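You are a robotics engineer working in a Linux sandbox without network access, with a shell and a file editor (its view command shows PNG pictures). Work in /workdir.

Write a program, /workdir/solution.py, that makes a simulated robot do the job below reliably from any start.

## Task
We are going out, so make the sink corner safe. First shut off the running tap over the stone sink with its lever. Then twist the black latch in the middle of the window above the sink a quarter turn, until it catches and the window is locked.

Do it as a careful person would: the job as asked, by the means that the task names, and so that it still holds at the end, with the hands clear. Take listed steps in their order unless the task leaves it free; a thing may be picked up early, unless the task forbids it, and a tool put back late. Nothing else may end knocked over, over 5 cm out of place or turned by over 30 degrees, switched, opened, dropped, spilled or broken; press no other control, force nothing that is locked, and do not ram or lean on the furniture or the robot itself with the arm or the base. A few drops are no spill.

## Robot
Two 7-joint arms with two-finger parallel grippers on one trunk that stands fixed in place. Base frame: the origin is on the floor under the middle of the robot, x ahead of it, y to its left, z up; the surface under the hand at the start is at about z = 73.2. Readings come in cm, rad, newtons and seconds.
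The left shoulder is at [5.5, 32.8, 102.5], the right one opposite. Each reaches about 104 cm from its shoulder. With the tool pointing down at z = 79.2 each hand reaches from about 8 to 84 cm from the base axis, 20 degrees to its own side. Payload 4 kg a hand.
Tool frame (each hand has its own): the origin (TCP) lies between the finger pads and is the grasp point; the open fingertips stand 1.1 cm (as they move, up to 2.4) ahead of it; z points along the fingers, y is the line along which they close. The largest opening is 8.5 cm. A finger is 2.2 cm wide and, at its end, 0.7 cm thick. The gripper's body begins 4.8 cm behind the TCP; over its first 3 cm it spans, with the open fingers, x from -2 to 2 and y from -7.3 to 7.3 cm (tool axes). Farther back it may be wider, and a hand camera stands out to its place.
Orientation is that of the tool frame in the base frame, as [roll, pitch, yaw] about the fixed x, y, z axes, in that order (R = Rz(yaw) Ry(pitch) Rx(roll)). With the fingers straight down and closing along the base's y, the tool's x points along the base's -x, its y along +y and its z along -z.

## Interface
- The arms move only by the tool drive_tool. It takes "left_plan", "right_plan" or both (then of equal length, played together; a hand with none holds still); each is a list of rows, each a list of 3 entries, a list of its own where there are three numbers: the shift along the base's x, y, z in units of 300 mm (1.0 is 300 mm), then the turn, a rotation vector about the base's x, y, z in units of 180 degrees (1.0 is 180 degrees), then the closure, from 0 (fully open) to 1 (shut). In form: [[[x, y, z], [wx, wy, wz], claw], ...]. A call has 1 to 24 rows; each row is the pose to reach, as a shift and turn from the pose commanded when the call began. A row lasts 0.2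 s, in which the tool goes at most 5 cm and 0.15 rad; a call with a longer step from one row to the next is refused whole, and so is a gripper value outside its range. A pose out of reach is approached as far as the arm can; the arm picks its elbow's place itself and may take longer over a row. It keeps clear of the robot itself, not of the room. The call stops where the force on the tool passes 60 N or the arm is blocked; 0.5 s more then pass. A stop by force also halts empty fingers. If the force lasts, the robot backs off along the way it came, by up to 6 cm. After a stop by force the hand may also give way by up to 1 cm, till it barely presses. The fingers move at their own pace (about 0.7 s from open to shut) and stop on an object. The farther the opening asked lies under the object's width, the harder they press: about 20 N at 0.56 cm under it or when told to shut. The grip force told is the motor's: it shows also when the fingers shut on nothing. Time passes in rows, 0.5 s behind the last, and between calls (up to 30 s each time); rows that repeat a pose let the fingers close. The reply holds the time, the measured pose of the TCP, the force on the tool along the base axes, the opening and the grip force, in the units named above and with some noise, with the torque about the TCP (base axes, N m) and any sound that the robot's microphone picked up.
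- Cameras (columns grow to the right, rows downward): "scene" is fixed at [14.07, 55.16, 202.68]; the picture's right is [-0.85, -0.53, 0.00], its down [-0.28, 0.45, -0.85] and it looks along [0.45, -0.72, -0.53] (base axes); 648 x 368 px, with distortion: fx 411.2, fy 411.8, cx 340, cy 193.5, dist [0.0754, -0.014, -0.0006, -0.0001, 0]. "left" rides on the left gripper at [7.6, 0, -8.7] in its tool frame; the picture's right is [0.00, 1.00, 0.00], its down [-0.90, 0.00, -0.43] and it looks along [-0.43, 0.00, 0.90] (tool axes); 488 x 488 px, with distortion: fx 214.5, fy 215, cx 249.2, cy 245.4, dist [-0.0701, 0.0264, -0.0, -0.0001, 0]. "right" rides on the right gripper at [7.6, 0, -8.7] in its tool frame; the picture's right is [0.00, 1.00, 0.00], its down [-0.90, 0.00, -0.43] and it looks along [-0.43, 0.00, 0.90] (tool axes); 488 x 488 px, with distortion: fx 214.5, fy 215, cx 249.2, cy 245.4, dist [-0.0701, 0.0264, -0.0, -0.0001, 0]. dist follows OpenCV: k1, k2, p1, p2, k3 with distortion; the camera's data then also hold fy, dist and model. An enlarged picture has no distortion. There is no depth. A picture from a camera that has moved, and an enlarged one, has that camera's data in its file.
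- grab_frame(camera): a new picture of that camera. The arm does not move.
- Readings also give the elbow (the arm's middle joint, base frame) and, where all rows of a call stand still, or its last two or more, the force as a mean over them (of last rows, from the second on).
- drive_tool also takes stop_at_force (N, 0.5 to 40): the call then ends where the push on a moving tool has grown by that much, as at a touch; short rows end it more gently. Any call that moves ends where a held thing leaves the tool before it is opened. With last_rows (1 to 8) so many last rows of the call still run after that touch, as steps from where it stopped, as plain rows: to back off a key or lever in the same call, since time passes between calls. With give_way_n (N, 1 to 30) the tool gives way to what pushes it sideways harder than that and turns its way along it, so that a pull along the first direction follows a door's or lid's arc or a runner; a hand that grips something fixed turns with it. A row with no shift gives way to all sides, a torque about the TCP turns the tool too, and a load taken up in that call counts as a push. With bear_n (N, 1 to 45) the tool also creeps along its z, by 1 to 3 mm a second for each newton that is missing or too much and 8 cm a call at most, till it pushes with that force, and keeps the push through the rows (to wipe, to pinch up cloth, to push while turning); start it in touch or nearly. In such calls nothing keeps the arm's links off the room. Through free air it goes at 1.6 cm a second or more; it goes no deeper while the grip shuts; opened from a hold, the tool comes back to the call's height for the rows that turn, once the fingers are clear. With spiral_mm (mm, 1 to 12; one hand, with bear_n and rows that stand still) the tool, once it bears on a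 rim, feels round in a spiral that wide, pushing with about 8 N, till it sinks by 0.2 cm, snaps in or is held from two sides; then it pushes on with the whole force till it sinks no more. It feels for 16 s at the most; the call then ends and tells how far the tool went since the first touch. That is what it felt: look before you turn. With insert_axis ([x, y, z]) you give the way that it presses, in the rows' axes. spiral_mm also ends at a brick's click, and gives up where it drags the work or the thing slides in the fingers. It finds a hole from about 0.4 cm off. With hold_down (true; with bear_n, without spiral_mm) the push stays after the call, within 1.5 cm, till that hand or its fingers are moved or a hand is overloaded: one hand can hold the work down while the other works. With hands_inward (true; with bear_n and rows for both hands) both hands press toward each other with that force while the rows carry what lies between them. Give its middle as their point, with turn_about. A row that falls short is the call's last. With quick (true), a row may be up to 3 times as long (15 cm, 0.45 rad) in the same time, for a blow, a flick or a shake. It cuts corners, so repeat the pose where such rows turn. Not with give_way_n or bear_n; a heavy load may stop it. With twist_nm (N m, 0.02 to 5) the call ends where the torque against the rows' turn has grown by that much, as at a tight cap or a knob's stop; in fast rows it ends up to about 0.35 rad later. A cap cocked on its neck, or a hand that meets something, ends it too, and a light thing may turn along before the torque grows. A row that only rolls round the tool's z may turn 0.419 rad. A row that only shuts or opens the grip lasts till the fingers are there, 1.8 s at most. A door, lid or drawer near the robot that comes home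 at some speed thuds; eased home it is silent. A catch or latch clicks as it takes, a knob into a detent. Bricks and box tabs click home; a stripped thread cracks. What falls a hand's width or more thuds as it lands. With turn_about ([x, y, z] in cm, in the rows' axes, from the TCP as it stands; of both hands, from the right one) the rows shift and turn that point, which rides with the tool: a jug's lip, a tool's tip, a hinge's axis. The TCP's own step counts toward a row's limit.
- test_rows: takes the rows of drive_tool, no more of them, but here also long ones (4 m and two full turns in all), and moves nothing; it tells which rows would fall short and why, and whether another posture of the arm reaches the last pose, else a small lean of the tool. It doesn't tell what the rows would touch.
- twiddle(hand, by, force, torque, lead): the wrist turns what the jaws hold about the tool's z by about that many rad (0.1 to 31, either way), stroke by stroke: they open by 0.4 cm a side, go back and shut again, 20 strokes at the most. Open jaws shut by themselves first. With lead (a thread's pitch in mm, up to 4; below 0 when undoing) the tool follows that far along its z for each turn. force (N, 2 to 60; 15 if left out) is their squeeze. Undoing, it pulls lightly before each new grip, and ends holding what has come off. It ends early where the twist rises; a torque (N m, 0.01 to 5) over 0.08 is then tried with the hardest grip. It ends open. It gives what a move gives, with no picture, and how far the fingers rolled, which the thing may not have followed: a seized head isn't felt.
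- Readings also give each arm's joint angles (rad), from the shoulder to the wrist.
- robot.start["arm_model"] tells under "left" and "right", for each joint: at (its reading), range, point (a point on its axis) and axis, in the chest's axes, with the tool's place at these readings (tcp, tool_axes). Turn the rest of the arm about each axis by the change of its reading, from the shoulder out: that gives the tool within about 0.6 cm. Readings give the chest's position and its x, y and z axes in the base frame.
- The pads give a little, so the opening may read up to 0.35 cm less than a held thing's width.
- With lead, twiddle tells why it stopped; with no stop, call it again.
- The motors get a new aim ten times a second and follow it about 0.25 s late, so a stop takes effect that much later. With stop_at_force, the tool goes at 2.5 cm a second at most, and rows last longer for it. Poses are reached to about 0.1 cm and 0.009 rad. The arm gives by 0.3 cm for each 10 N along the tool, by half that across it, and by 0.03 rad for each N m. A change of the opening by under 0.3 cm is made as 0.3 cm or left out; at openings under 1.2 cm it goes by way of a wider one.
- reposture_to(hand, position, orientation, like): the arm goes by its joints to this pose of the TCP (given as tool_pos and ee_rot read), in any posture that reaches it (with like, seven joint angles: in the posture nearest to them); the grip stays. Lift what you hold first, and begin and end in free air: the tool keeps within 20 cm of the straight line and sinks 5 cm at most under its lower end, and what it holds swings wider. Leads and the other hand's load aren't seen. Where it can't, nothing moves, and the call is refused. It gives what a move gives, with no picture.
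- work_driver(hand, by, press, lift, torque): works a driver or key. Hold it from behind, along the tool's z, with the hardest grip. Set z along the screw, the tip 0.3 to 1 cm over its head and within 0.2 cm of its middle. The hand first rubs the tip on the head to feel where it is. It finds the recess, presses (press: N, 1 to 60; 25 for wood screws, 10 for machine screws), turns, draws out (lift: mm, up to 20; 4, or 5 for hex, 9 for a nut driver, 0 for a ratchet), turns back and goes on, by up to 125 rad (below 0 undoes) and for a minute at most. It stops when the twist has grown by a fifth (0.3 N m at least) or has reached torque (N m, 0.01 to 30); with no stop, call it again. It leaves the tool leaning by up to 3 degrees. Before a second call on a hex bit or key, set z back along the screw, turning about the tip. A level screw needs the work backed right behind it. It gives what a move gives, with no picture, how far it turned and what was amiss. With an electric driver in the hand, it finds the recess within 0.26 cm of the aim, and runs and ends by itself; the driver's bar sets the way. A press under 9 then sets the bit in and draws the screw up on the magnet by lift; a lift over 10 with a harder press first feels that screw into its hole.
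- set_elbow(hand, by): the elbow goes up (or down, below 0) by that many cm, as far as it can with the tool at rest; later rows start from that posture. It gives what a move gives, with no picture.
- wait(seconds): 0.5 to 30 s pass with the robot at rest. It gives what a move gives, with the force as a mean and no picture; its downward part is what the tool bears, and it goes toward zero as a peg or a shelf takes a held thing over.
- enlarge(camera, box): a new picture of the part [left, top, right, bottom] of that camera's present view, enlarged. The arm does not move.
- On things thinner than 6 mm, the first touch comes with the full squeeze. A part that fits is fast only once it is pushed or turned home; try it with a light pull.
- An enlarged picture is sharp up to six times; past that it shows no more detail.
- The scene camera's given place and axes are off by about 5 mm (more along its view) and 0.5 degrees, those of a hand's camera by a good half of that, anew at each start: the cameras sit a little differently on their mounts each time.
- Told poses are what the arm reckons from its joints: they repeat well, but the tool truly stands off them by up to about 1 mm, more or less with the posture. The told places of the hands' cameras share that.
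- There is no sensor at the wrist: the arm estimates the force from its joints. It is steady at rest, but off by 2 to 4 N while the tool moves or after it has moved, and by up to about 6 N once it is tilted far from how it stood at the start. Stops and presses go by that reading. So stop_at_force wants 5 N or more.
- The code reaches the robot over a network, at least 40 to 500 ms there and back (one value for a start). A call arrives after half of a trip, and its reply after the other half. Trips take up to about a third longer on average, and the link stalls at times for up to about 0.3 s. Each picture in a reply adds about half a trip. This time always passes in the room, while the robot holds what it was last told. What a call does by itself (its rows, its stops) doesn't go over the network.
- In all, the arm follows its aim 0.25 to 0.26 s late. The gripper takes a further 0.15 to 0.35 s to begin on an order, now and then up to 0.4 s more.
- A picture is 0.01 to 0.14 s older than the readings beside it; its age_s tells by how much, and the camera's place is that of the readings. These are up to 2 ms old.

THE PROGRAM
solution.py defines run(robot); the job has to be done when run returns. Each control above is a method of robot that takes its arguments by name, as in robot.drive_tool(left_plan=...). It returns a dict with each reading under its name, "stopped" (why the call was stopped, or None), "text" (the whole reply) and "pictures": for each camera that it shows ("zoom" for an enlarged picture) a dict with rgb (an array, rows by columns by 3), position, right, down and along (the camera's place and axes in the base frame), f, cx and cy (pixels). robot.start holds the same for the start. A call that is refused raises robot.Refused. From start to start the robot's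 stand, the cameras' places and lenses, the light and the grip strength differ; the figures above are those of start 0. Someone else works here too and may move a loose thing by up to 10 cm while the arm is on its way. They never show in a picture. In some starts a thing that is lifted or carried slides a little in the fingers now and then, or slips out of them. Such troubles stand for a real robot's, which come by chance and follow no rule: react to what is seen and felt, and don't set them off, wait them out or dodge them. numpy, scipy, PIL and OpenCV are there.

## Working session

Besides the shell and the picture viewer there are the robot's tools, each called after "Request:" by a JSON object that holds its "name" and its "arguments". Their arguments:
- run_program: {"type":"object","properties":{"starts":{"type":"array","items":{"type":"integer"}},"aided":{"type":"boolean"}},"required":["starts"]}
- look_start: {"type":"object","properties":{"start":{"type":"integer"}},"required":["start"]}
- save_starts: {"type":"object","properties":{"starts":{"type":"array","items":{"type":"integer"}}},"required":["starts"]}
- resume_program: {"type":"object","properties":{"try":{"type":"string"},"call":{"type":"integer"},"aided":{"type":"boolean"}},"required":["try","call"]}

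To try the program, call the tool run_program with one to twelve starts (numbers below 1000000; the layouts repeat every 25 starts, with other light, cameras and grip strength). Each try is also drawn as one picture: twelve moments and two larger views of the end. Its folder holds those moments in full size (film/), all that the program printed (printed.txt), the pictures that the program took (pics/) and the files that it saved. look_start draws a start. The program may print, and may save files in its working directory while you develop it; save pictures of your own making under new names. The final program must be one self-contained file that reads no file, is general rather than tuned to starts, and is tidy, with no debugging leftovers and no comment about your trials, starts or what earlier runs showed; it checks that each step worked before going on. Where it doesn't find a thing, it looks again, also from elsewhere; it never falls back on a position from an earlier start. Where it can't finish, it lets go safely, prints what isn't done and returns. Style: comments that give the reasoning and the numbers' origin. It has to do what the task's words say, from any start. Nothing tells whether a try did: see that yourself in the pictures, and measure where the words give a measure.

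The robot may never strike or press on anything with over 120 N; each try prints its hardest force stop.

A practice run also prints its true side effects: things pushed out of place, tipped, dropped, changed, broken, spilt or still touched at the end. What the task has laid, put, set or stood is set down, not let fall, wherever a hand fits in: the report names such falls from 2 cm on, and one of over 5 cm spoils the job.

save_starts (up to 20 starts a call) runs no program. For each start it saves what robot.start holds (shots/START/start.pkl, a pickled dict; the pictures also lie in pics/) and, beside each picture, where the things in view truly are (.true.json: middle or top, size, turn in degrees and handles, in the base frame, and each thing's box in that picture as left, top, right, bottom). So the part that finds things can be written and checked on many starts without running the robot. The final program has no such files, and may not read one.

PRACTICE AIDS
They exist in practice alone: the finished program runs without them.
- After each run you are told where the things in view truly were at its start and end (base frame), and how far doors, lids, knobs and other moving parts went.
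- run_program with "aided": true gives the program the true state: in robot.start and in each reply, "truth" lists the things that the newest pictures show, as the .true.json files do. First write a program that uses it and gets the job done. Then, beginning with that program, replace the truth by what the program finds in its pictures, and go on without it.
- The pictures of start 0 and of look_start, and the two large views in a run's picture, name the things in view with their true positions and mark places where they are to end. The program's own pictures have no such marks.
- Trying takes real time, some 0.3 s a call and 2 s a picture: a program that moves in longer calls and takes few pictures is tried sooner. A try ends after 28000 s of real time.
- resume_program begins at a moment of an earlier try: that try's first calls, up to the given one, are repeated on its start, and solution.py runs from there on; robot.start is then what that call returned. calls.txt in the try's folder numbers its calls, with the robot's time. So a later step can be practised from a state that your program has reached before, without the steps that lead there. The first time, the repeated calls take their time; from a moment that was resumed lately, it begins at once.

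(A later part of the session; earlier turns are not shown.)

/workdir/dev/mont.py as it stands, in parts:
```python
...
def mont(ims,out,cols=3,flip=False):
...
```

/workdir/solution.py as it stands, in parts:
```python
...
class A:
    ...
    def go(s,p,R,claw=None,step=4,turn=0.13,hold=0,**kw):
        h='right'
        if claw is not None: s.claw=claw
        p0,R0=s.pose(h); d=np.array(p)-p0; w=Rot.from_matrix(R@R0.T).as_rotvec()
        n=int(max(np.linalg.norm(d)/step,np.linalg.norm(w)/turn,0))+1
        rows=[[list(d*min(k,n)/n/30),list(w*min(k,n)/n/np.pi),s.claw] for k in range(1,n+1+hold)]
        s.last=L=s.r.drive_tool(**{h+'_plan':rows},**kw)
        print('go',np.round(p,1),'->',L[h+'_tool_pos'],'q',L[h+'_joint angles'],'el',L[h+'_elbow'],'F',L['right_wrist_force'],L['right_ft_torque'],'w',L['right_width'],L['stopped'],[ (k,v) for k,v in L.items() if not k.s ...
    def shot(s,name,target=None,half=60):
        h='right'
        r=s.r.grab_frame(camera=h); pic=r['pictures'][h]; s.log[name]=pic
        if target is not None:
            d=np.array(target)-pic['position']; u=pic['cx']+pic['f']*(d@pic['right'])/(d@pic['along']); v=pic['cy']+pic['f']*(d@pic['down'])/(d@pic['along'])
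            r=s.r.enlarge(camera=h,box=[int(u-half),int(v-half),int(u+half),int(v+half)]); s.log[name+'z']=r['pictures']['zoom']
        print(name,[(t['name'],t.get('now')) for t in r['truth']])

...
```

View /workdir/m.png

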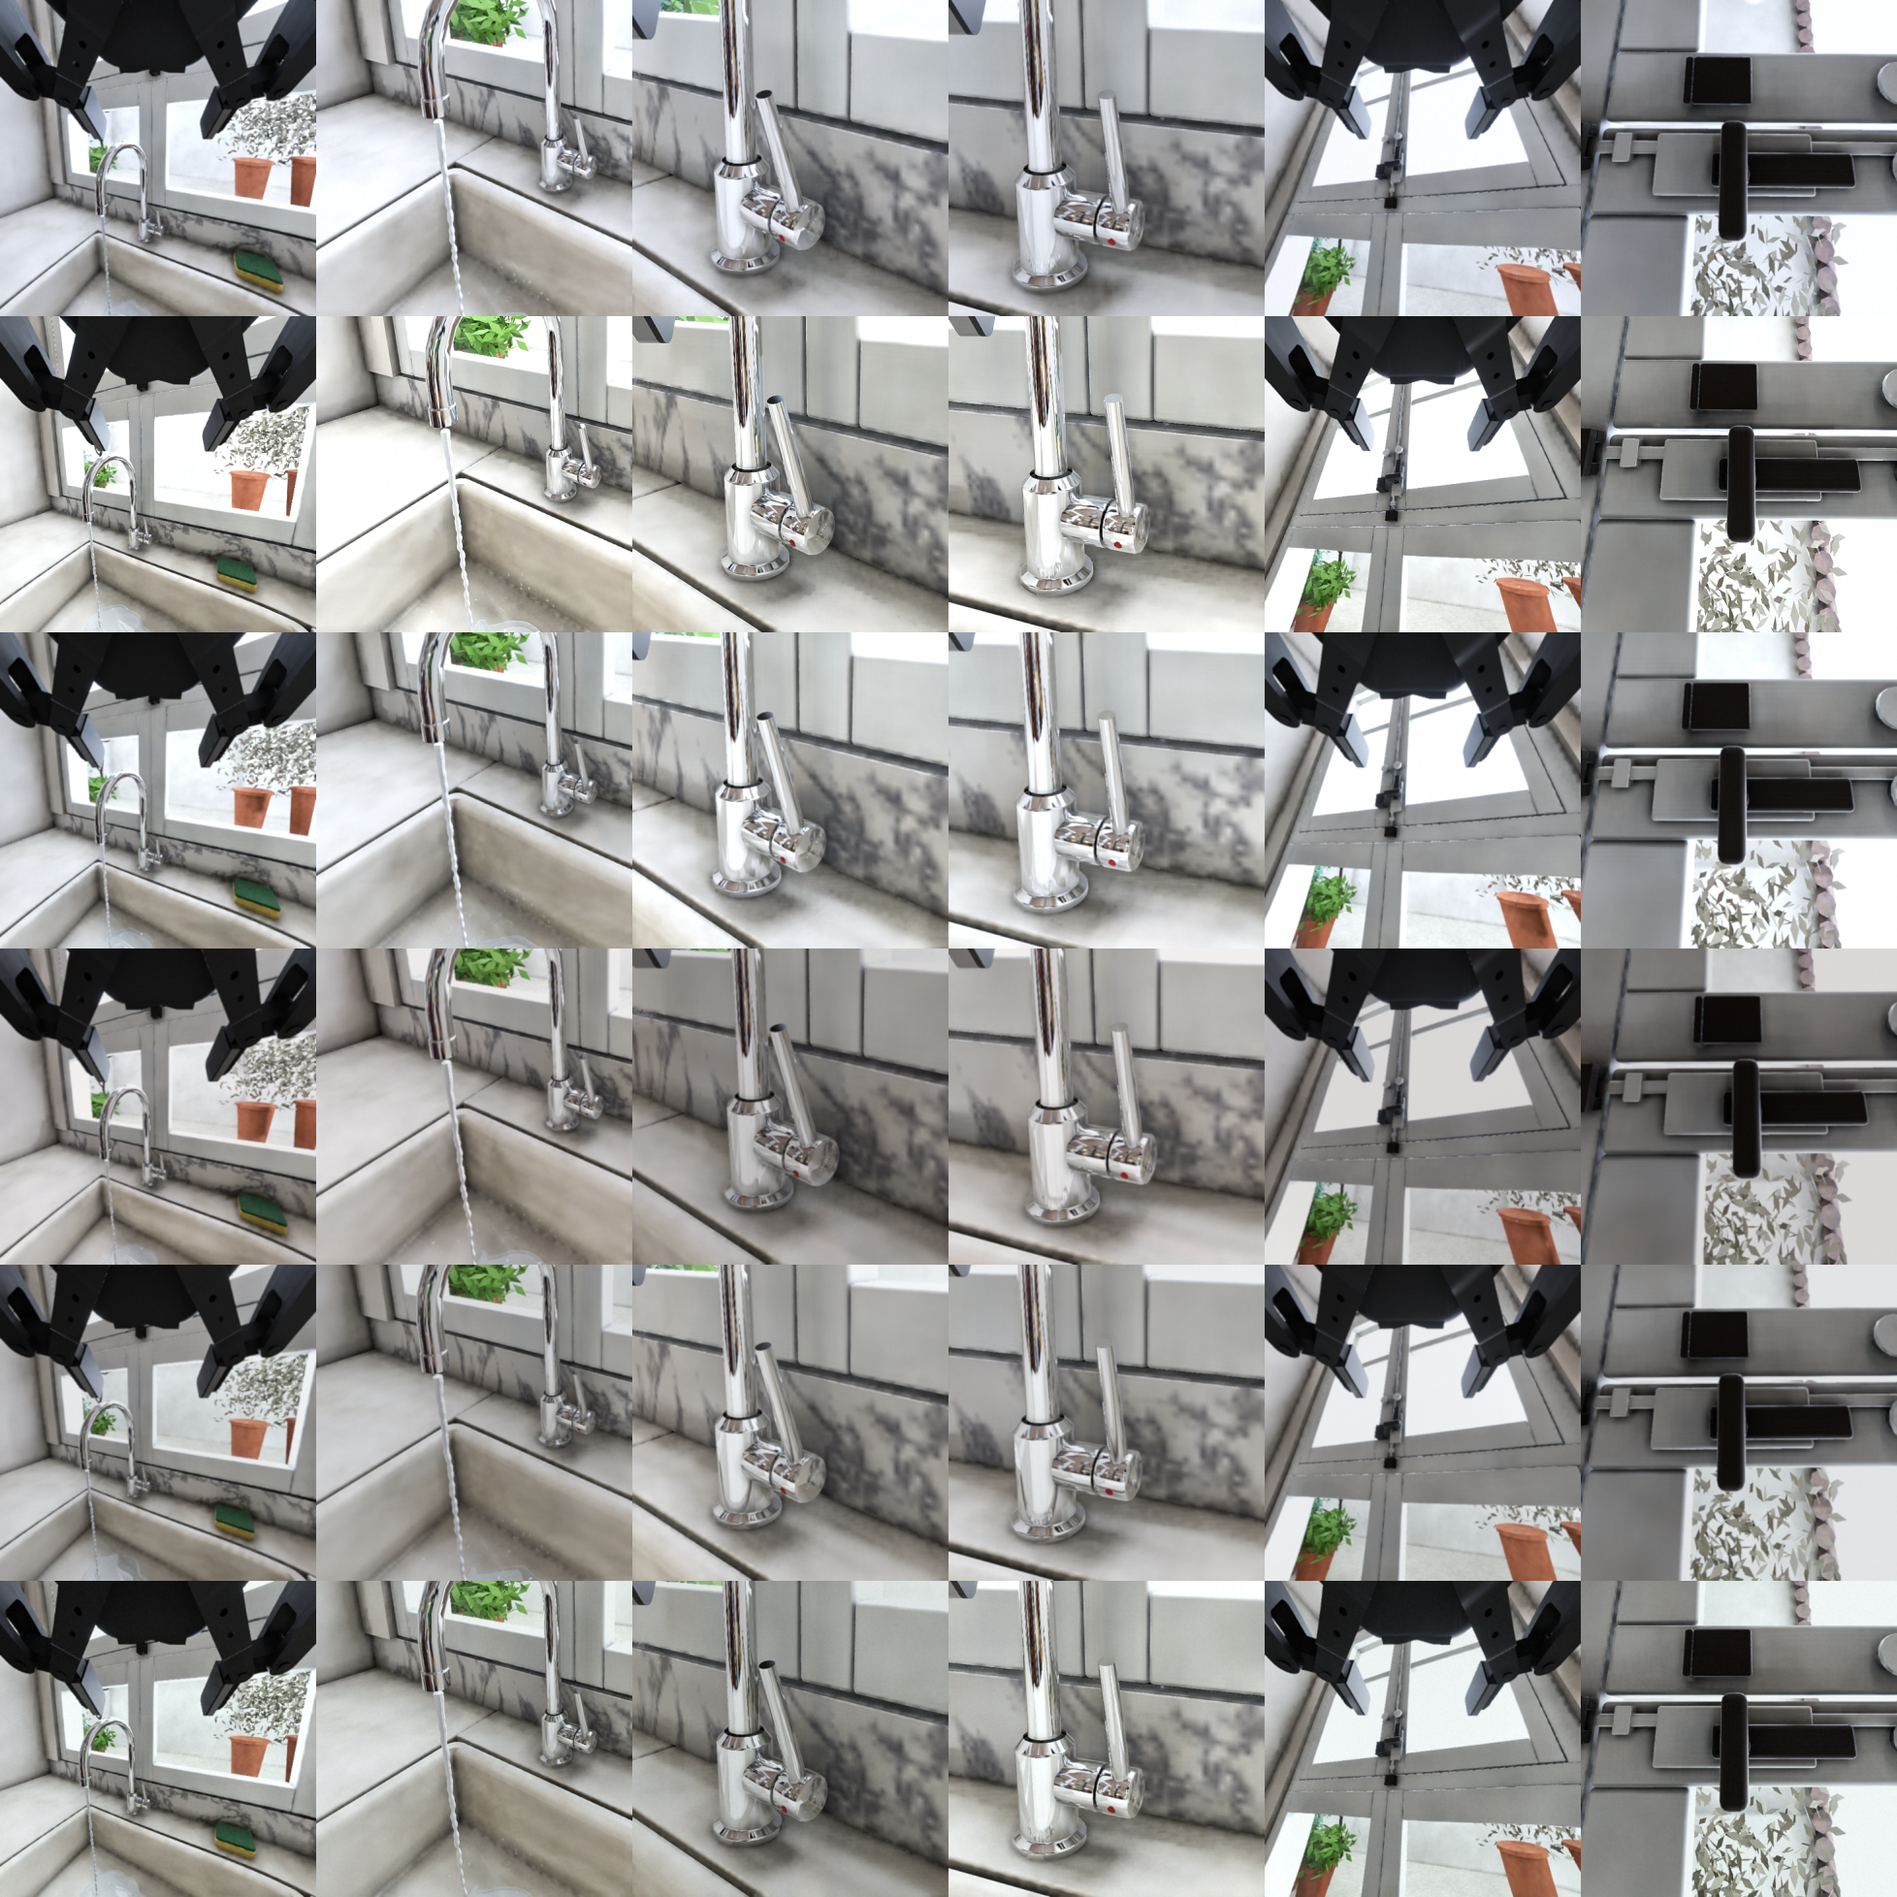

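```bash
cd /workdir; cp solution.py dev/collect_aided.py; cat > dev/vis.py <<'EOF'
import cv2
import numpy as np
from scipy.spatial.transform import Rotation

def unit(v):
    return v / np.linalg.norm(v, axis=-1, keepdims=True)

class View:
    def __init__(self, picture):
        self.eye = np.asarray(picture["position"], float)
        self.axes = np.array([picture[k] for k in ("right", "down", "along")], float)
        self.f, self.fy = picture["f"], picture.get("fy", picture["f"])
        self.centre = complex(picture["cx"], picture["cy"])
        self.k1, self.k2 = picture.get("dist", (0, 0))[:2]
        self.grey = cv2.cvtColor(picture["rgb"], cv2.COLOR_RGB2GRAY).astype(np.float32)

    def project(self, points):
        p = (points - self.eye) @ self.axes.T
        depth = np.maximum(p[..., 2], 1.0)
        x, y = p[..., 0] / depth, p[..., 1] / depth
        r2 = x * x + y * y
        return self.centre + (self.f * x + 1j * self.fy * y) * (1 + r2 * (self.k1 + self.k2 * r2))

    def pixels_per_cm(self, point):
        return self.f / max((point - self.eye) @ self.axes[2], 10.0)

def blurred(image, sigma):
    if np.iscomplexobj(image):
        return blurred(image.real.copy(), sigma) + 1j * blurred(image.imag.copy(), sigma)
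    return cv2.GaussianBlur(image, (0, 0), sigma)

def slope(image):
    down, right = np.gradient(image)
    return right + 1j * down

def sample(image, pixels):
    u, v = np.rint(pixels.real).astype(int), np.rint(pixels.imag).astype(int)
    inside = (u >= 0) & (v >= 0) & (u < image.shape[1]) & (v < image.shape[0])
    return image[v * inside, u * inside] * inside

def line(start, end, count, radius=0.0, moves=False):
    start, end = np.array(start, float), np.array(end, float)
    return [[*(start + (end - start) * (k + 0.5) / count), *unit(end - start), radius, moves] for k in range(count)]

def pipe(start, end, count, radius, moves=False):
    return line(start, end, count, radius, moves) + line(start, end, count, -radius, moves)

def plate(x, y0, y1, z0, z1, step, moves=False):
    corners = [(x, y0, z0), (x, y1, z0), (x, y1, z1), (x, y0, z1)]
    return [s for a, b in zip(corners, corners[1:] + corners[:1])
            for s in line(a, b, max(1, round(np.linalg.norm(np.subtract(a, b)) / step)), moves=moves)]

class Shape:
    def __init__(self, samples, axis):
        s = np.array(samples, float)
        self.points, self.tangents, self.radii, self.moves = s[:, :3], s[:, 3:6], s[:, 6:7], s[:, 7:] > 0
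        self.axis = np.array(axis, float)

    def placed(self, poses):
        yaw = Rotation.from_euler("z", poses[:, 3:4], degrees=True)
        turned = yaw * Rotation.from_rotvec(poses[:, 4:5] * self.axis, degrees=True)
        fixed, moving = yaw.as_matrix().transpose(0, 2, 1), turned.as_matrix().transpose(0, 2, 1)
        points, tangents = (np.where(self.moves, v @ moving, v @ fixed) for v in (self.points, self.tangents))
        return points + poses[:, None, :3], tangents

    def outline(self, view, placed):
        points, tangents = placed
        points = points + self.radii * unit(np.cross(tangents, points - view.eye))
        pixels = view.project(points)
        way = view.project(points + 0.1 * tangents) - pixels
        return pixels, 1j * way / (abs(way) + 1e-9)

    def match(self, views, maps, poses):
        total = []
        for batch in np.array_split(poses, 1 + len(poses) // 2000):
            placed = self.placed(batch)
            per_view = []
            for view, edges in zip(views, maps):
                pixels, normals = self.outline(view, placed)
                per_view.append((sample(edges, pixels) * normals.conj() ** self.power).real.mean(axis=1))
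            total.append(np.mean(per_view, axis=0))
        return np.concatenate(total)

    def fit(self, views, poses, spread, blurs, rounds=5, n=400, keep=20):
        rng = np.random.default_rng(0)
        spread = np.array(spread, float)
        for blur in blurs:
            maps = [self.edge_map(v, blur * v.pixels_per_cm(poses[:, :3].mean(axis=0))) for v in views]
            for _ in range(rounds):
                scores = self.match(views, maps, poses)
                best = poses[np.argsort(-scores)[:keep]]
                poses = np.vstack([best, best[rng.integers(len(best), size=n)] + spread * rng.normal(size=(n, 5))])
                spread *= 0.8
        return best[0], scores.max()

class ChromeShape(Shape):
    power = 2
    @staticmethod
    def edge_map(view, sigma):
        g = slope(blurred(np.log(view.grey + 20), 1.0))
        return blurred(g * g, sigma) / (blurred(abs(g) ** 2, sigma) + 0.02 ** 2)

class BlackShape(Shape):
    power = 1
    @staticmethod
    def edge_map(view, sigma):
        g = slope(blurred(np.log(np.minimum(view.grey, np.median(view.grey)) + 20), sigma)) * sigma
        return g / (abs(g) + 0.15)

def lever(n): return pipe((0, -6.5, 2.2), (0, -6.5, 10.2), n, 0.55, moves=True)
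def body(n): return pipe((0, 0, -3.6), (0, 0, 2.6), n, 2.2) + pipe((0, -2.6, 0), (0, -7.3, 0), n, 1.75)
def bow(n):
    a = np.linspace(0, np.pi, n + 1)
    c = np.c_[-9.5 + 9.5 * np.cos(a), 0 * a, 18.3 + 9.5 * np.sin(a)]
    return [s for p, q in zip(c, c[1:]) for s in pipe(p, q, 1, 1.15)]
TAP = ChromeShape(bow(10) + pipe((0, 0, 4), (0, 0, 18.3), 3, 1.15) + pipe((-19, 0, 15.3), (-19, 0, 18.3), 1, 1.15) + body(2), (0, -1, 0))
MIXER = ChromeShape(lever(16) + body(8) + pipe((0, 0, 4.4), (0, 0, 13), 8, 1.15), (0, -1, 0))
def latch(step):
    return BlackShape(plate(0, -0.8, 0.8, -3.2, 3.2, step, True) + line((2.9,1.5,-0.95),(2.9,7.5,-0.95),round(6/step),moves=True)+ line((2.9,7.5,0.95),(2.9,1.5,0.95),round(6/step),moves=True)
      + plate(1.6, 4.2, 7.5, -3.6, 0.8, step) + plate(2.2, 0.1, 2.9, -13.4, -10.4, step), (1, 0, 0))
LATCH=latch(1.5); LATCHF=latch(0.5)
EOF
cat > dev/ov.py <<'EOF'
import sys,pickle; sys.path.insert(0,'/workdir/dev')
from vis import *; from mont import mont
def load(i,run='004'):
    L=pickle.load(open(f'/workdir/runs/{run}_start{i}/log.pkl','rb')); T=L['truth']
    tap=np.array(T['tap lever']['pivot']); tap[1]=T['tap lever']['handles'][0][1]+6.5
    lat=np.array(T['sink window latch']['handles'][0])-[1,0,0]
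    return L,tap,lat
def draw(pic,shape,pose,s=1,im=None):
    v=View(pic); im=cv2.resize(pic['rgb'],None,fx=s,fy=s,interpolation=cv2.INTER_CUBIC) if im is None else im
    px,n=shape.outline(v,shape.placed(np.array([pose],float)))
    for p,q in zip(px[0],n[0]):
        p=(p+0.5+0.5j)*s-0.5-0.5j
        cv2.line(im,(round(p.real),round(p.imag)),(round(p.real+3*q.real),round(p.imag+3*q.imag)),(0,255,0),1); cv2.circle(im,(round(p.real),round(p.imag)),1,(255,0,0),-1)
    return im
EOF
python - <<'EOF'
import sys; sys.path.insert(0,'/workdir/dev')
from ov import *
L,tap,lat=load(0,'003')
ims=[draw(L[k],TAP,[*tap,0,20]) for k in ('Az',)]+[draw(L[k],MIXER,[*tap,0,20]) for k in ('Cz','Dz')]+[draw(L[k],LATCHF,[*lat,0,90]) for k in ('H','I2z','Jz','Kz')]+[draw(L[k],LATCHF,[*lat,0,0]) for k in ('Oz','J2z')]
mont(ims,'/workdir/m.png',cols=3,flip=True)
EOF
```

```text
(no output)
```

View /workdir/m.png

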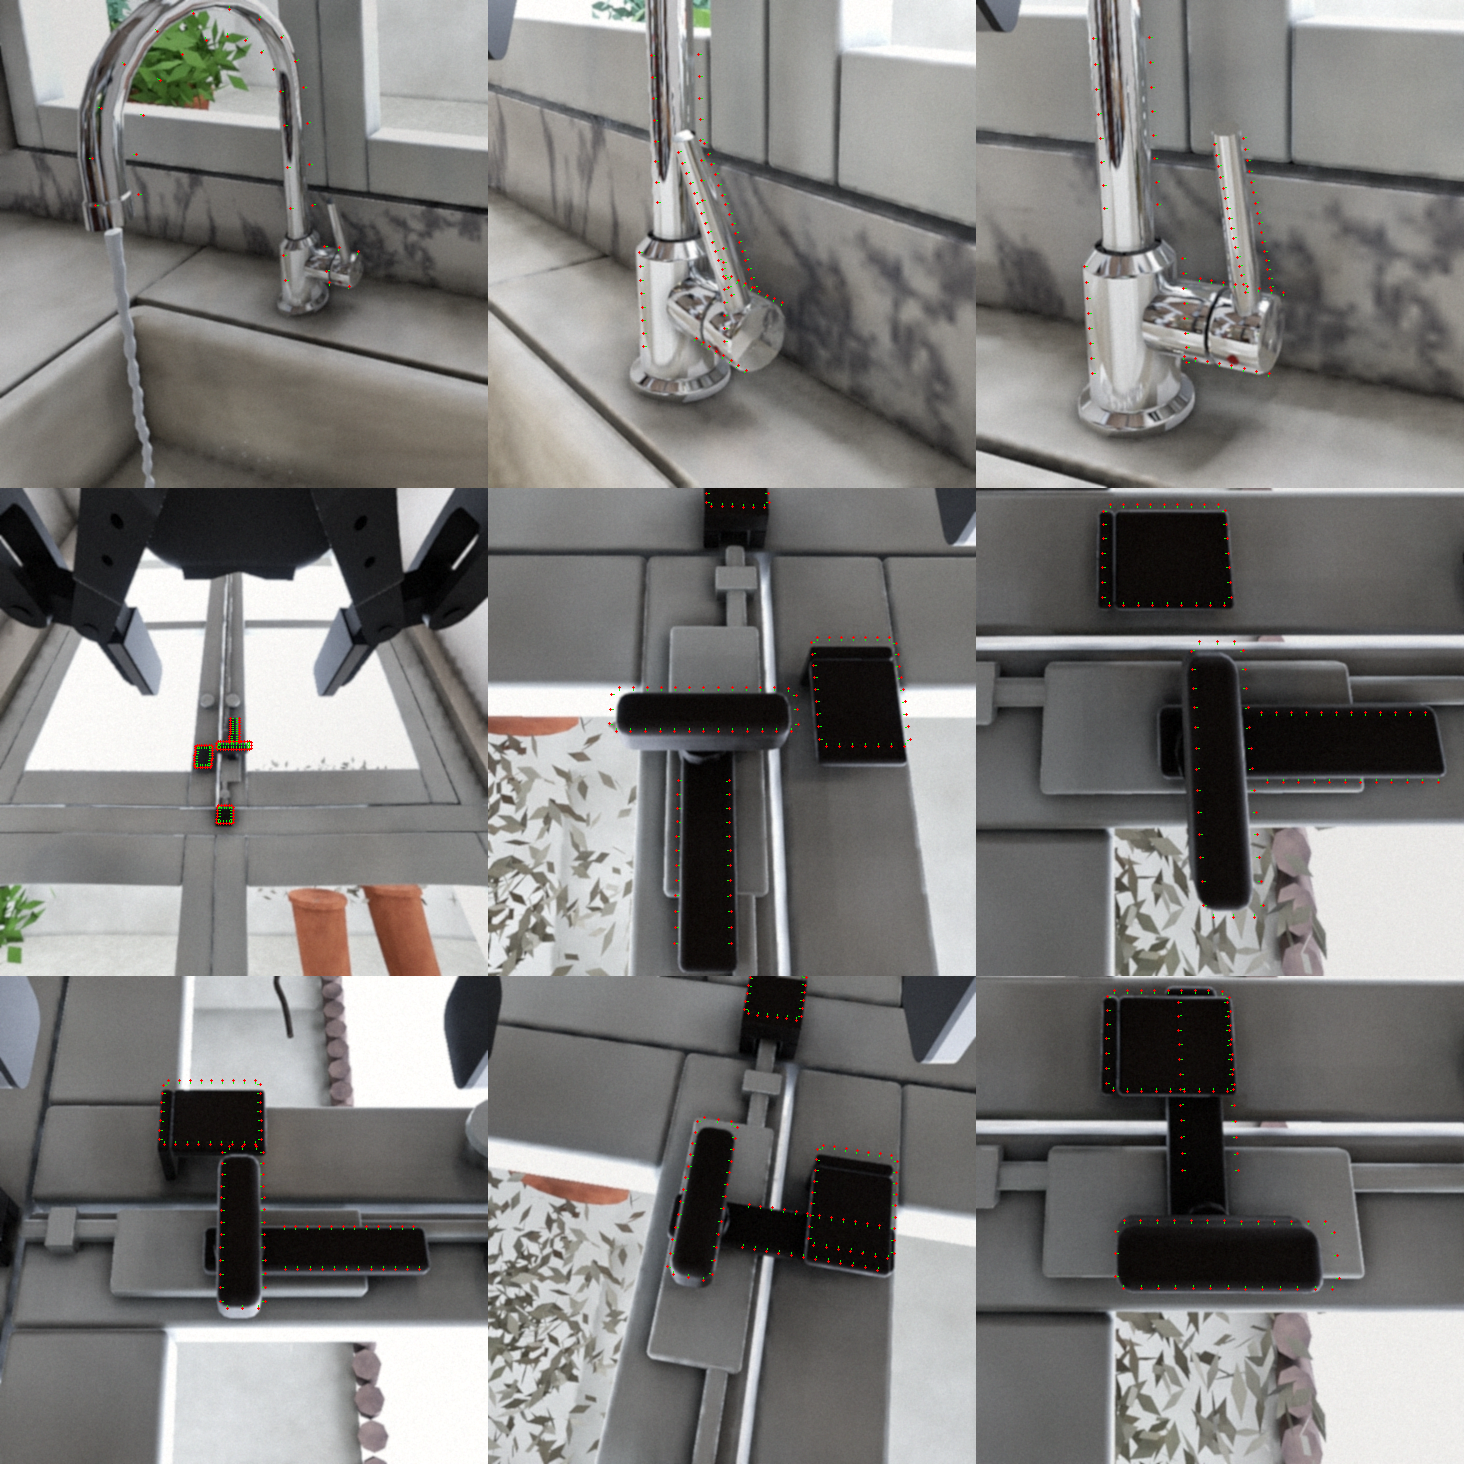

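```bash
cd /workdir; sed -i 's/return pixels, 1j \* way/return pixels, -1j * way/' dev/vis.py; cat > dev/dims.py <<'EOF'
import sys; sys.path.insert(0,'/workdir/dev')
from ov import *
np.set_printoptions(precision=2,suppress=True,linewidth=170)
D=[load(i) for i in range(1,13)]
def mk(p,step=0.5):
    bw,bl,tx,tw,kx,k0,k1,k2,k3,rx,r0,r1,r2,r3=p
    return BlackShape(plate(0,-bw,bw,-bl,bl,step,True)+line((tx,1.5,-tw),(tx,7.3,-tw),12,moves=True)+line((tx,7.3,tw),(tx,1.5,tw),12,moves=True)+plate(kx,k0,k1,k2,k3,step)+plate(rx,r0,r1,r2,r3,step),(1,0,0))
p=np.array([0.75,3.0,2.9,0.9,1.8,4.2,7.4,-3.6,0.9,2.4,0.1,2.9,-13.4,-10.4])
names=['Iz','Kz','I2z','Jz']
VV=[[View(L[k]) for k in names] for L,_,_ in D]
MM=[[BlackShape.edge_map(v,0.1*v.pixels_per_cm(lat)) for v in V] for V,(_,_,lat) in zip(VV,D)]
for it in range(3):
    S=mk(p); P=[]
    # per view lateral offsets absorb the camera's mounting error
    for V,(L,tap,lat) in zip(VV,D):
        P.append([S.fit([v],np.array([[*lat,0,90.]]),[0,.3,.3,0,0],[0.3,0.15,0.1],rounds=4,n=100)[0] for v in V])
    P=np.array(P); E=P[:,:,:3]-np.array([d[2] for d in D])[:,None]
    print('mean',E.mean(0)[:,1:].ravel(),'sd',E.std(0)[:,1:].ravel())
    def tot(p):
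        S=mk(p); return np.mean([S.match([v],[m],q[None])[0] for V,M,Q in zip(VV,MM,P) for v,m,q in zip(V,M,Q)])
    best=tot(p)
    for d in (0.2,0.1,0.05):
        for k in range(len(p)):
            for sg in (1,-1):
                while True:
                    q=p.copy(); q[k]+=sg*d; s=tot(q)
                    if s>best+1e-5: p,best=q,s
                    else: break
    print(best,p)
EOF
time python dev/dims.py
```

```text
mean [-0.05 -0.21 -0.18  0.11  0.06  0.28  0.01  0.06] sd [0.22 0.27 0.29 0.26 0.31 0.17 0.27 0.3 ]
0.4782801480635293 [  0.65   2.75   2.75   0.9    2.     4.2    7.3   -3.5    1.05   2.55   0.     2.75 -13.3  -10.35]
mean [ 0.05 -0.21 -0.16  0.02  0.13  0.19  0.02  0.02] sd [0.23 0.26 0.21 0.27 0.26 0.18 0.27 0.27]
0.5374320863620493 [  0.65   2.75   2.75   0.9    2.05   4.15   7.25  -3.5    1.1    2.55   0.     2.75 -13.25 -10.3 ]
mean [ 0.1  -0.21 -0.14  0.01  0.16  0.16  0.08  0.01] sd [0.24 0.26 0.21 0.27 0.26 0.18 0.29 0.27]
0.54952147170164 [  0.65   2.7    2.75   0.85   2.15   4.1    7.25  -3.45   1.1    2.55   0.     2.75 -13.25 -10.3 ]
real	0m7.769s
user	0m7.248s
sys	0m0.719s
```

```bash
cd /workdir; cat > dev/fing.py <<'EOF'
import sys; sys.path.insert(0,'/workdir/dev')
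from ov import *
np.set_printoptions(precision=2,suppress=True,linewidth=170)
def in_tool(pic,p,R):
    q=dict(pic); q['position']=R.T@(pic['position']-p)
    for k in ('right','down','along'): q[k]=R.T@pic[k]
    return q
def fingers(w=4.25,t=0.7,h=1.1,tip=1.1):
    S=[]
    for s in (1,-1):
        c=[(-h,s*w,-2.2),(-h,s*w,tip),(h,s*w,tip),(h,s*(w+t),tip),(h,s*(w+t),-1.5)][::s]
        S+=[x for a,b in zip(c,c[1:]) for x in line(a,b,max(2,round(np.linalg.norm(np.subtract(a,b))/0.25)))]
    return BlackShape(S,(1,0,0))
if __name__=='__main__':
    ims=[]
    for i in (1,2,7):
        s=pickle.load(open(f'/workdir/shots/{i}/start.pkl','rb')); p=np.array(s['right_tool_pos']); R=Rotation.from_euler('xyz',s['right_ee_rot']).as_matrix()
        q=in_tool(s['pictures']['right'],p,R); print(q['position'],q['right'],q['along'])
        ims.append(draw(q,fingers(),[0,0,0,0,0],4)[4*260:4*400,4*90:4*410])
    mont(ims,'/workdir/m.png',cols=1)
EOF
python dev/fing.py
```

```text
[ 7.61  0.02 -8.7 ] [0. 1. 0.] [-0.43 -0.    0.9 ]
[ 7.65  0.   -8.7 ] [-0.  1.  0.] [-0.43 -0.    0.9 ]
[ 7.63 -0.02 -8.71] [ 0.  1. -0.] [-0.43  0.    0.9 ]
```

View /workdir/m.png

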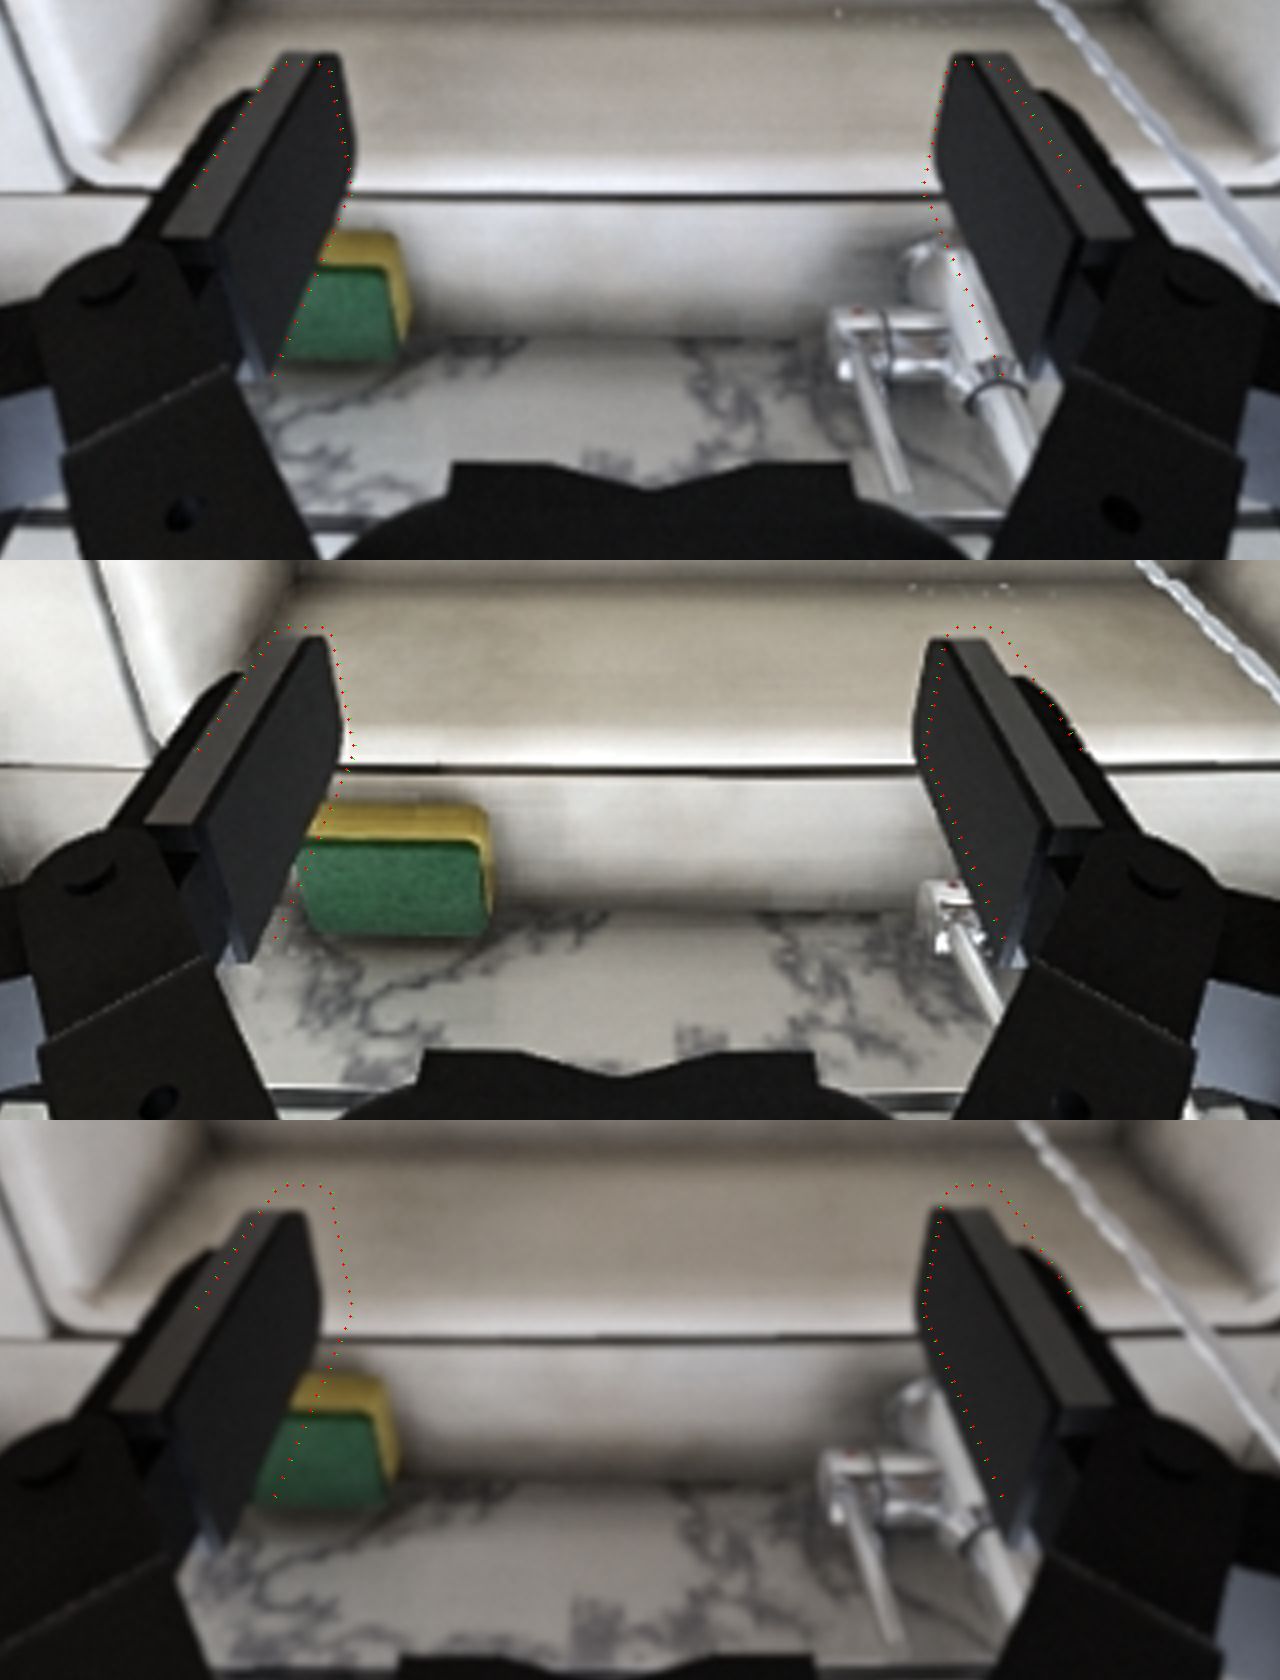

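```bash
cd /workdir; cat > dev/cal.py <<'EOF'
import sys,time; sys.path.insert(0,'/workdir/dev')
from ov import *
from fing import in_tool
np.set_printoptions(precision=2,suppress=True,linewidth=190)
def fingers(w=4.25,t=0.7,h=1.1,tip=1.1):
    S=[]
    for s in (1,-1):
        c=[(-h,s*w,-2.2),(-h,s*w,tip),(h,s*w,tip),(h,s*(w+t),tip),(h,s*(w+t),0.2)][::-s]
        S+=[x for a,b in zip(c,c[1:]) for x in line(a,b,round(np.linalg.norm(np.subtract(a,b))/0.1))]
    return BlackShape(S,(1,0,0))
def calib(i):
    s=pickle.load(open(f'/workdir/shots/{i}/start.pkl','rb')); p=np.array(s['right_tool_pos']); R=Rotation.from_euler('xyz',s['right_ee_rot']).as_matrix()
    v=View(in_tool(s['pictures']['right'],p,R))
    pose,sc=fingers().fit([v],np.zeros((1,5)),[.4,.4,.4,0,0],[0.4,0.2,0.1,0.06],rounds=4)
    return v.axes@pose[:3],sc
def CV(pic,off):
    v=View(pic); v.eye=v.eye-off@v.axes; return v
def mk(p,step=0.5):
    bw,bl,tx,tw,kx,k0,k1,k2,k3,rx,r0,r1,r2,r3=p
    return BlackShape(plate(0,-bw,bw,-bl,bl,step,True)+line((tx,1.5,-tw),(tx,7.3,-tw),12,moves=True)+line((tx,7.3,tw),(tx,1.5,tw),12,moves=True)+plate(kx,k0,k1,k2,k3,step)+plate(rx,r0,r1,r2,r3,step),(1,0,0))
if __name__=='__main__':
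    S=mk([0.65,2.75,2.75,0.9,2.05,4.15,7.25,-3.5,1.1,2.55,0,2.75,-13.25,-10.3])
    E=[]
    for i in range(1,13):
        L,tap,lat=load(i); off,sc=calib(i); row=[]
        for o in (0*off,off):
            P,s=S.fit([CV(L[k],o) for k in ('Kz','Jz')],np.array([[*lat,0,90.]]),[.5,.5,.5,3,3],[0.4,0.2,0.1]); row+=list(P-[*lat,0,90])
            P,s2=MIXER.fit([CV(L[k],o) for k in ('Cz','Dz')],np.array([[*tap,0,20.]]),[.5,.5,.5,3,3],[0.4,0.2,0.1]); row+=list(P-[*tap,0,20])
        print(i,off,round(sc,2),np.array(row[10:]),round(s,2),round(s2,2)); E.append(row)
    print(np.mean(E,0).reshape(4,5),np.std(E,0).reshape(4,5),sep='\n')
EOF
time python dev/cal.py
```

```text
1 [-3.06 -0.53  1.62] 0.18 [-0.8  -0.59 -3.37  2.09 -0.22 -2.39  2.76  0.23 -3.21 -1.52] 0.57 0.58
2 [ 1.23 -0.78 -2.04] 0.19 [ 2.36  1.91  1.44  2.28 -0.32  2.37 -0.74  0.93 -6.11  0.8 ] 0.56 0.5
3 [ 1.82 -0.63 -1.26] 0.21 [ 1.5   0.99  1.95  2.95  0.2   1.81 -1.33  0.5  -1.47  2.19] 0.57 0.53
4 [-2.   -0.52 -0.15] 0.18 [ 0.77  0.56 -2.32  3.56  0.   -1.02  1.89  1.09 -6.86 -3.2 ] 0.55 0.49
5 [ 1.08 -0.69 -2.16] 0.19 [ 1.87  1.63  1.5   2.62 -0.07  2.2  -0.98  0.81 -3.35  4.17] 0.57 0.51
6 [ 1.5  -0.58 -0.56] 0.24 [ 0.07  0.32  1.48  2.46 -0.25  1.35 -0.63 -0.23  1.    0.38] 0.54 0.58
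7 [ 2.87 -0.07  1.64] 0.21 [-0.86 -0.49  3.27  3.57 -0.42  2.09 -2.22 -0.57  2.9   0.57] 0.57 0.6
8 [-2.37 -0.29  1.63] 0.2 [-0.79 -0.15 -2.79  3.07 -0.14 -1.72  2.6   0.65 -1.21 -0.86] 0.55 0.57
9 [ 2.51 -0.51 -0.19] 0.2 [ 0.72  0.63  2.4   3.06 -0.37  1.91 -1.57  0.15 -0.37  0.16] 0.55 0.59
10 [ 2.79 -0.23  1.5 ] 0.23 [-0.96 -0.58  2.99  2.81 -0.33  2.16 -1.56 -0.99  2.83  0.24] 0.55 0.6
11 [ 2.59 -0.39 -0.28] 0.2 [ 0.87  0.63  2.34  3.85  0.27  1.86 -1.6   0.12 -1.22 -0.92] 0.54 0.56
12 [ 1.52 -0.66 -0.64] 0.23 [ 0.38  0.31  1.38  2.18  0.04  1.21 -0.96  0.18 -1.77 -1.07] 0.55 0.55
[[ 0.57 -0.05 -0.01  3.02 -0.17]
 [ 0.21  0.22 -0.07 -2.55 -1.82]
 [ 0.43  0.43  0.86  2.87 -0.13]
 [ 0.99 -0.36  0.24 -1.57  0.08]]
[[0.34 0.27 0.27 0.85 0.2 ]
 [0.17 0.28 0.4  1.58 0.96]
 [1.08 0.78 2.21 0.55 0.22]
 [1.61 1.67 0.59 2.92 1.79]]
real	0m8.899s
user	0m8.733s
sys	0m0.384s
```

```bash
cd /workdir; sed -i 's/\[::-s\]/[::s]/' dev/cal.py; time python dev/cal.py
```

```text
1 [ 0.1  -0.23 -0.07] 0.57 [ 0.87 -0.1  -0.22  1.69 -0.15  0.15  0.44 -0.51 -2.29 -1.64] 0.57 0.58
2 [-0.19  0.08  0.04] 0.54 [ 0.87  0.21  0.03  2.91 -0.45  0.28  0.19  0.14 -4.14 -2.9 ] 0.56 0.61
3 [-0.13  0.05 -0.45] 0.55 [ 1.04  0.02  0.01  3.14 -0.03  0.41  0.27 -0.19 -2.24 -0.6 ] 0.57 0.6
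4 [ 0.27  0.08 -0.14] 0.55 [ 1.03  0.01 -0.05  3.83  0.07  0.26  0.1   0.11 -4.17 -2.5 ] 0.55 0.56
5 [-0.42  0.37 -0.48] 0.57 [ 0.79 -0.01 -0.01  1.61 -0.07  0.23  0.01 -0.16 -2.25 -1.34] 0.58 0.62
6 [ 0.04  0.1  -1.08] 0.58 [ 0.84 -0.02  0.    2.24  0.02  0.29  0.23 -0.41 -1.28 -0.41] 0.54 0.57
7 [-0.25  0.19 -0.38] 0.53 [ 0.98  0.16  0.16  2.92 -0.33  0.45 -0.1   0.27 -4.43 -2.17] 0.57 0.57
8 [ 0.41  0.27 -0.06] 0.54 [ 0.87  0.01 -0.    2.99 -0.31  0.29  0.25 -0.03 -2.93 -1.98] 0.55 0.56
9 [ 0.14  0.1  -0.17] 0.56 [ 1.01  0.09  0.03  3.1  -0.14  0.35  0.22 -0.15 -2.64 -1.9 ] 0.55 0.62
10 [-0.26  0.18 -0.51] 0.56 [ 1.16 -0.04 -0.06  3.29  0.32  0.22  0.2  -0.26 -1.93 -0.53] 0.55 0.58
11 [ 0.09  0.12 -0.3 ] 0.52 [ 1.15  0.21 -0.16  3.27  0.27  0.3   0.32  0.09 -4.16 -2.53] 0.54 0.59
12 [ 0.03 -0.06 -1.03] 0.57 [ 0.97 -0.05 -0.08  1.74  0.1   0.26  0.09 -0.04 -4.59 -2.77] 0.55 0.55
[[ 0.57 -0.05 -0.01  3.02 -0.17]
 [ 0.21  0.22 -0.07 -2.55 -1.82]
 [ 0.97  0.04 -0.03  2.73 -0.06]
 [ 0.29  0.18 -0.1  -3.09 -1.77]]
[[0.34 0.27 0.27 0.85 0.2 ]
 [0.17 0.28 0.4  1.58 0.96]
 [0.11 0.1  0.09 0.69 0.22]
 [0.08 0.14 0.22 1.09 0.85]]
real	0m9.434s
user	0m9.346s
sys	0m0.312s
```

Request:
{"name": "save_starts", "arguments": {"starts": [15,16,17,18,19,20,21,22,23,24,25,26,27,28,29,30,31,32,33,34]}}

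```text
shots/15: start.pkl, pics/000_scene.true.json, pics/000_right.true.json, pics/000_left.true.json
shots/16: start.pkl, pics/000_scene.true.json, pics/000_right.true.json, pics/000_left.true.json
shots/17: start.pkl, pics/000_scene.true.json, pics/000_right.true.json, pics/000_left.true.json
shots/18: start.pkl, pics/000_scene.true.json, pics/000_right.true.json, pics/000_left.true.json
shots/19: start.pkl, pics/000_scene.true.json, pics/000_right.true.json, pics/000_left.true.json
shots/20: start.pkl, pics/000_scene.true.json, pics/000_right.true.json, pics/000_left.true.json
shots/21: start.pkl, pics/000_scene.true.json, pics/000_right.true.json, pics/000_left.true.json
shots/22: start.pkl, pics/000_scene.true.json, pics/000_right.true.json, pics/000_left.true.json
shots/23: start.pkl, pics/000_scene.true.json, pics/000_right.true.json, pics/000_left.true.json
shots/24: start.pkl, pics/000_scene.true.json, pics/000_right.true.json, pics/000_left.true.json
shots/25: start.pkl, pics/000_scene.true.json, pics/000_right.true.json, pics/000_left.true.json
shots/26: start.pkl, pics/000_scene.true.json, pics/000_right.true.json, pics/000_left.true.json
shots/27: start.pkl, pics/000_scene.true.json, pics/000_right.true.json, pics/000_left.true.json
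shots/28: start.pkl, pics/000_scene.true.json, pics/000_right.true.json, pics/000_left.true.json
shots/29: start.pkl, pics/000_scene.true.json, pics/000_right.true.json, pics/000_left.true.json
shots/30: start.pkl, pics/000_scene.true.json, pics/000_right.true.json, pics/000_left.true.json
shots/31: start.pkl, pics/000_scene.true.json, pics/000_right.true.json, pics/000_left.true.json
shots/32: start.pkl, pics/000_scene.true.json, pics/000_right.true.json, pics/000_left.true.json
shots/33: start.pkl, pics/000_scene.true.json, pics/000_right.true.json, pics/000_left.true.json
shots/34: start.pkl, pics/000_scene.true.json, pics/000_right.true.json, pics/000_left.true.json
```

```bash
cd /workdir; python - <<'EOF'
import json
for i in range(35):
    T={t['name']:t for t in json.load(open(f'shots/{i}/pics/000_scene.true.json'))['things']}
    print(i,[(n[:8],t.get('pivot'),t.get('now')) for n,t in T.items() if 'pivot' in t]) if i>=15 else 0
EOF
python - <<'EOF'
s=open('/workdir/dev/vis.py').read()
s=s.replace("""        g = slope(blurred(np.log(np.minimum(view.grey, np.median(view.grey)) + 20), sigma)) * sigma
        return g / (abs(g) + 0.15)""","""        g = slope(blurred(np.minimum(view.grey / np.median(view.grey), 1), sigma)) * sigma
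        return g / (abs(g) + 0.15)""")
open('/workdir/dev/vis.py','w').write(s)
EOF
python - <<'EOF'
import sys; sys.path.insert(0,'/workdir/dev')
from cal import *
O=np.array([np.r_[calib(i)] for i in range(35)])
print(O.T); print(O.mean(0),O.std(0))
EOF
```

```text
15 [('tap leve', [66.0, -21.6, 93.2], 20.0), ('sink win', [71.0, -20.0, 159.0], 90.0), ('mixer ta', [66.0, -17.0, 97.2], 0.0)]
16 [('tap leve', [66.0, -16.6, 93.2], 20.0), ('sink win', [71.0, -15.0, 159.0], 90.0), ('mixer ta', [66.0, -12.0, 97.2], 0.0)]
17 [('tap leve', [66.0, -21.6, 93.2], 20.0), ('sink win', [71.0, -20.0, 159.0], 90.0), ('mixer ta', [66.0, -17.0, 97.2], 0.0)]
18 [('tap leve', [66.0, -16.6, 93.2], 20.0), ('sink win', [71.0, -15.0, 159.0], 90.0), ('mixer ta', [66.0, -12.0, 97.2], 0.0)]
19 [('tap leve', [66.0, -21.6, 93.2], 20.0), ('sink win', [71.0, -20.0, 159.0], 90.0), ('mixer ta', [66.0, -17.0, 97.2], 0.0)]
20 [('tap leve', [66.0, -16.6, 93.2], 20.0), ('sink win', [71.0, -15.0, 159.0], 90.0), ('mixer ta', [66.0, -12.0, 97.2], 0.0)]
21 [('tap leve', [66.0, -16.6, 93.2], 20.0), ('sink win', [71.0, -15.0, 159.0], 90.0), ('mixer ta', [66.0, -12.0, 97.2], 0.0)]
22 [('tap leve', [66.0, -16.6, 93.2], 20.0), ('sink win', [71.0, -15.0, 159.0], 90.0), ('mixer ta', [66.0, -12.0, 97.2], 0.0)]
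23 [('tap leve', [66.0, -16.6, 93.2], 20.0), ('sink win', [71.0, -15.0, 159.0], 90.0), ('mixer ta', [66.0, -12.0, 97.2], 0.0)]
24 [('tap leve', [66.0, -16.6, 93.2], 20.0), ('sink win', [71.0, -15.0, 159.0], 90.0), ('mixer ta', [66.0, -12.0, 97.2], 0.0)]
25 [('tap leve', [66.0, -11.6, 93.2], 20.0), ('sink win', [71.0, -10.0, 159.0], 90.0), ('mixer ta', [66.0, -7.0, 97.2], 0.0)]
26 [('tap leve', [66.0, -21.6, 93.2], 20.0), ('sink win', [71.0, -20.0, 159.0], 90.0), ('mixer ta', [66.0, -17.0, 97.2], 0.0)]
27 [('tap leve', [66.0, -16.6, 93.2], 20.0), ('sink win', [71.0, -15.0, 159.0], 90.0), ('mixer ta', [66.0, -12.0, 97.2], 0.0)]
28 [('tap leve', [66.0, -11.6, 93.2], 20.0), ('sink win', [71.0, -10.0, 159.0], 90.0), ('mixer ta', [66.0, -7.0, 97.2], 0.0)]
29 [('tap leve', [66.0, -21.6, 93.2], 20.0), ('sink win', [71.0, -20.0, 159.0], 90.0), ('mixer ta', [66.0, -17.0, 97.2], 0.0)]
30 [('tap leve', [66.0, -16.6, 93.2], 20.0), ('sink win', [71.0, -15.0, 159.0], 90.0), ('mixer ta', [66.0, -12.0, 97.2], 0.0)]
31 [('tap leve', [66.0, -11.6, 93.2], 20.0), ('sink win', [71.0, -10.0, 159.0], 90.0), ('mixer ta', [66.0, -7.0, 97.2], 0.0)]
32 [('tap leve', [66.0, -21.6, 93.2], 20.0), ('sink win', [71.0, -20.0, 159.0], 90.0), ('mixer ta', [66.0, -17.0, 97.2], 0.0)]
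33 [('tap leve', [66.0, -16.6, 93.2], 20.0), ('sink win', [71.0, -15.0, 159.0], 90.0), ('mixer ta', [66.0, -12.0, 97.2], 0.0)]
34 [('tap leve', [66.0, -11.6, 93.2], 20.0), ('sink win', [71.0, -10.0, 159.0], 90.0), ('mixer ta', [66.0, -7.0, 97.2], 0.0)]
[[-0.05  0.11 -0.2  -0.13  0.27 -0.43  0.03 -0.26  0.41  0.15 -0.26  0.09  0.02  0.04  0.02 -0.11 -0.06 -0.12 -0.06  0.05 -0.01 -0.11  0.36 -0.04  0.23 -0.12 -0.03  0.1  -0.13  0.05 -0.12
   0.04 -0.31 -0.14 -0.2 ]
 [ 0.02 -0.22  0.08  0.04  0.08  0.36  0.1   0.2   0.27  0.06  0.18  0.12 -0.06  0.54 -0.15  0.09  0.1   0.01 -0.08 -0.25  0.16 -0.05  0.27  0.01 -0.05  0.05  0.21  0.05  0.36 -0.03 -0.04
  -0.15  0.18  0.3   0.34]
 [-0.68 -0.05  0.09 -0.43 -0.1  -0.49 -1.08 -0.35 -0.05 -0.12 -0.47 -0.26 -1.02 -0.55 -0.09 -0.71 -0.16  0.25 -0.27 -0.72  0.01 -0.54 -0.33 -0.18 -0.83 -0.15 -0.6  -0.2  -0.26 -0.32 -0.41
  -0.28 -0.5  -0.3   0.02]
 [ 0.47  0.5   0.47  0.48  0.48  0.5   0.5   0.47  0.47  0.49  0.48  0.44  0.49  0.49  0.47  0.49  0.47  0.5   0.47  0.51  0.46  0.5   0.48  0.47  0.45  0.51  0.5   0.46  0.5   0.48  0.49
   0.52  0.5   0.48  0.48]]
[-0.03  0.09 -0.35  0.48] [0.18 0.17 0.3  0.02]
```

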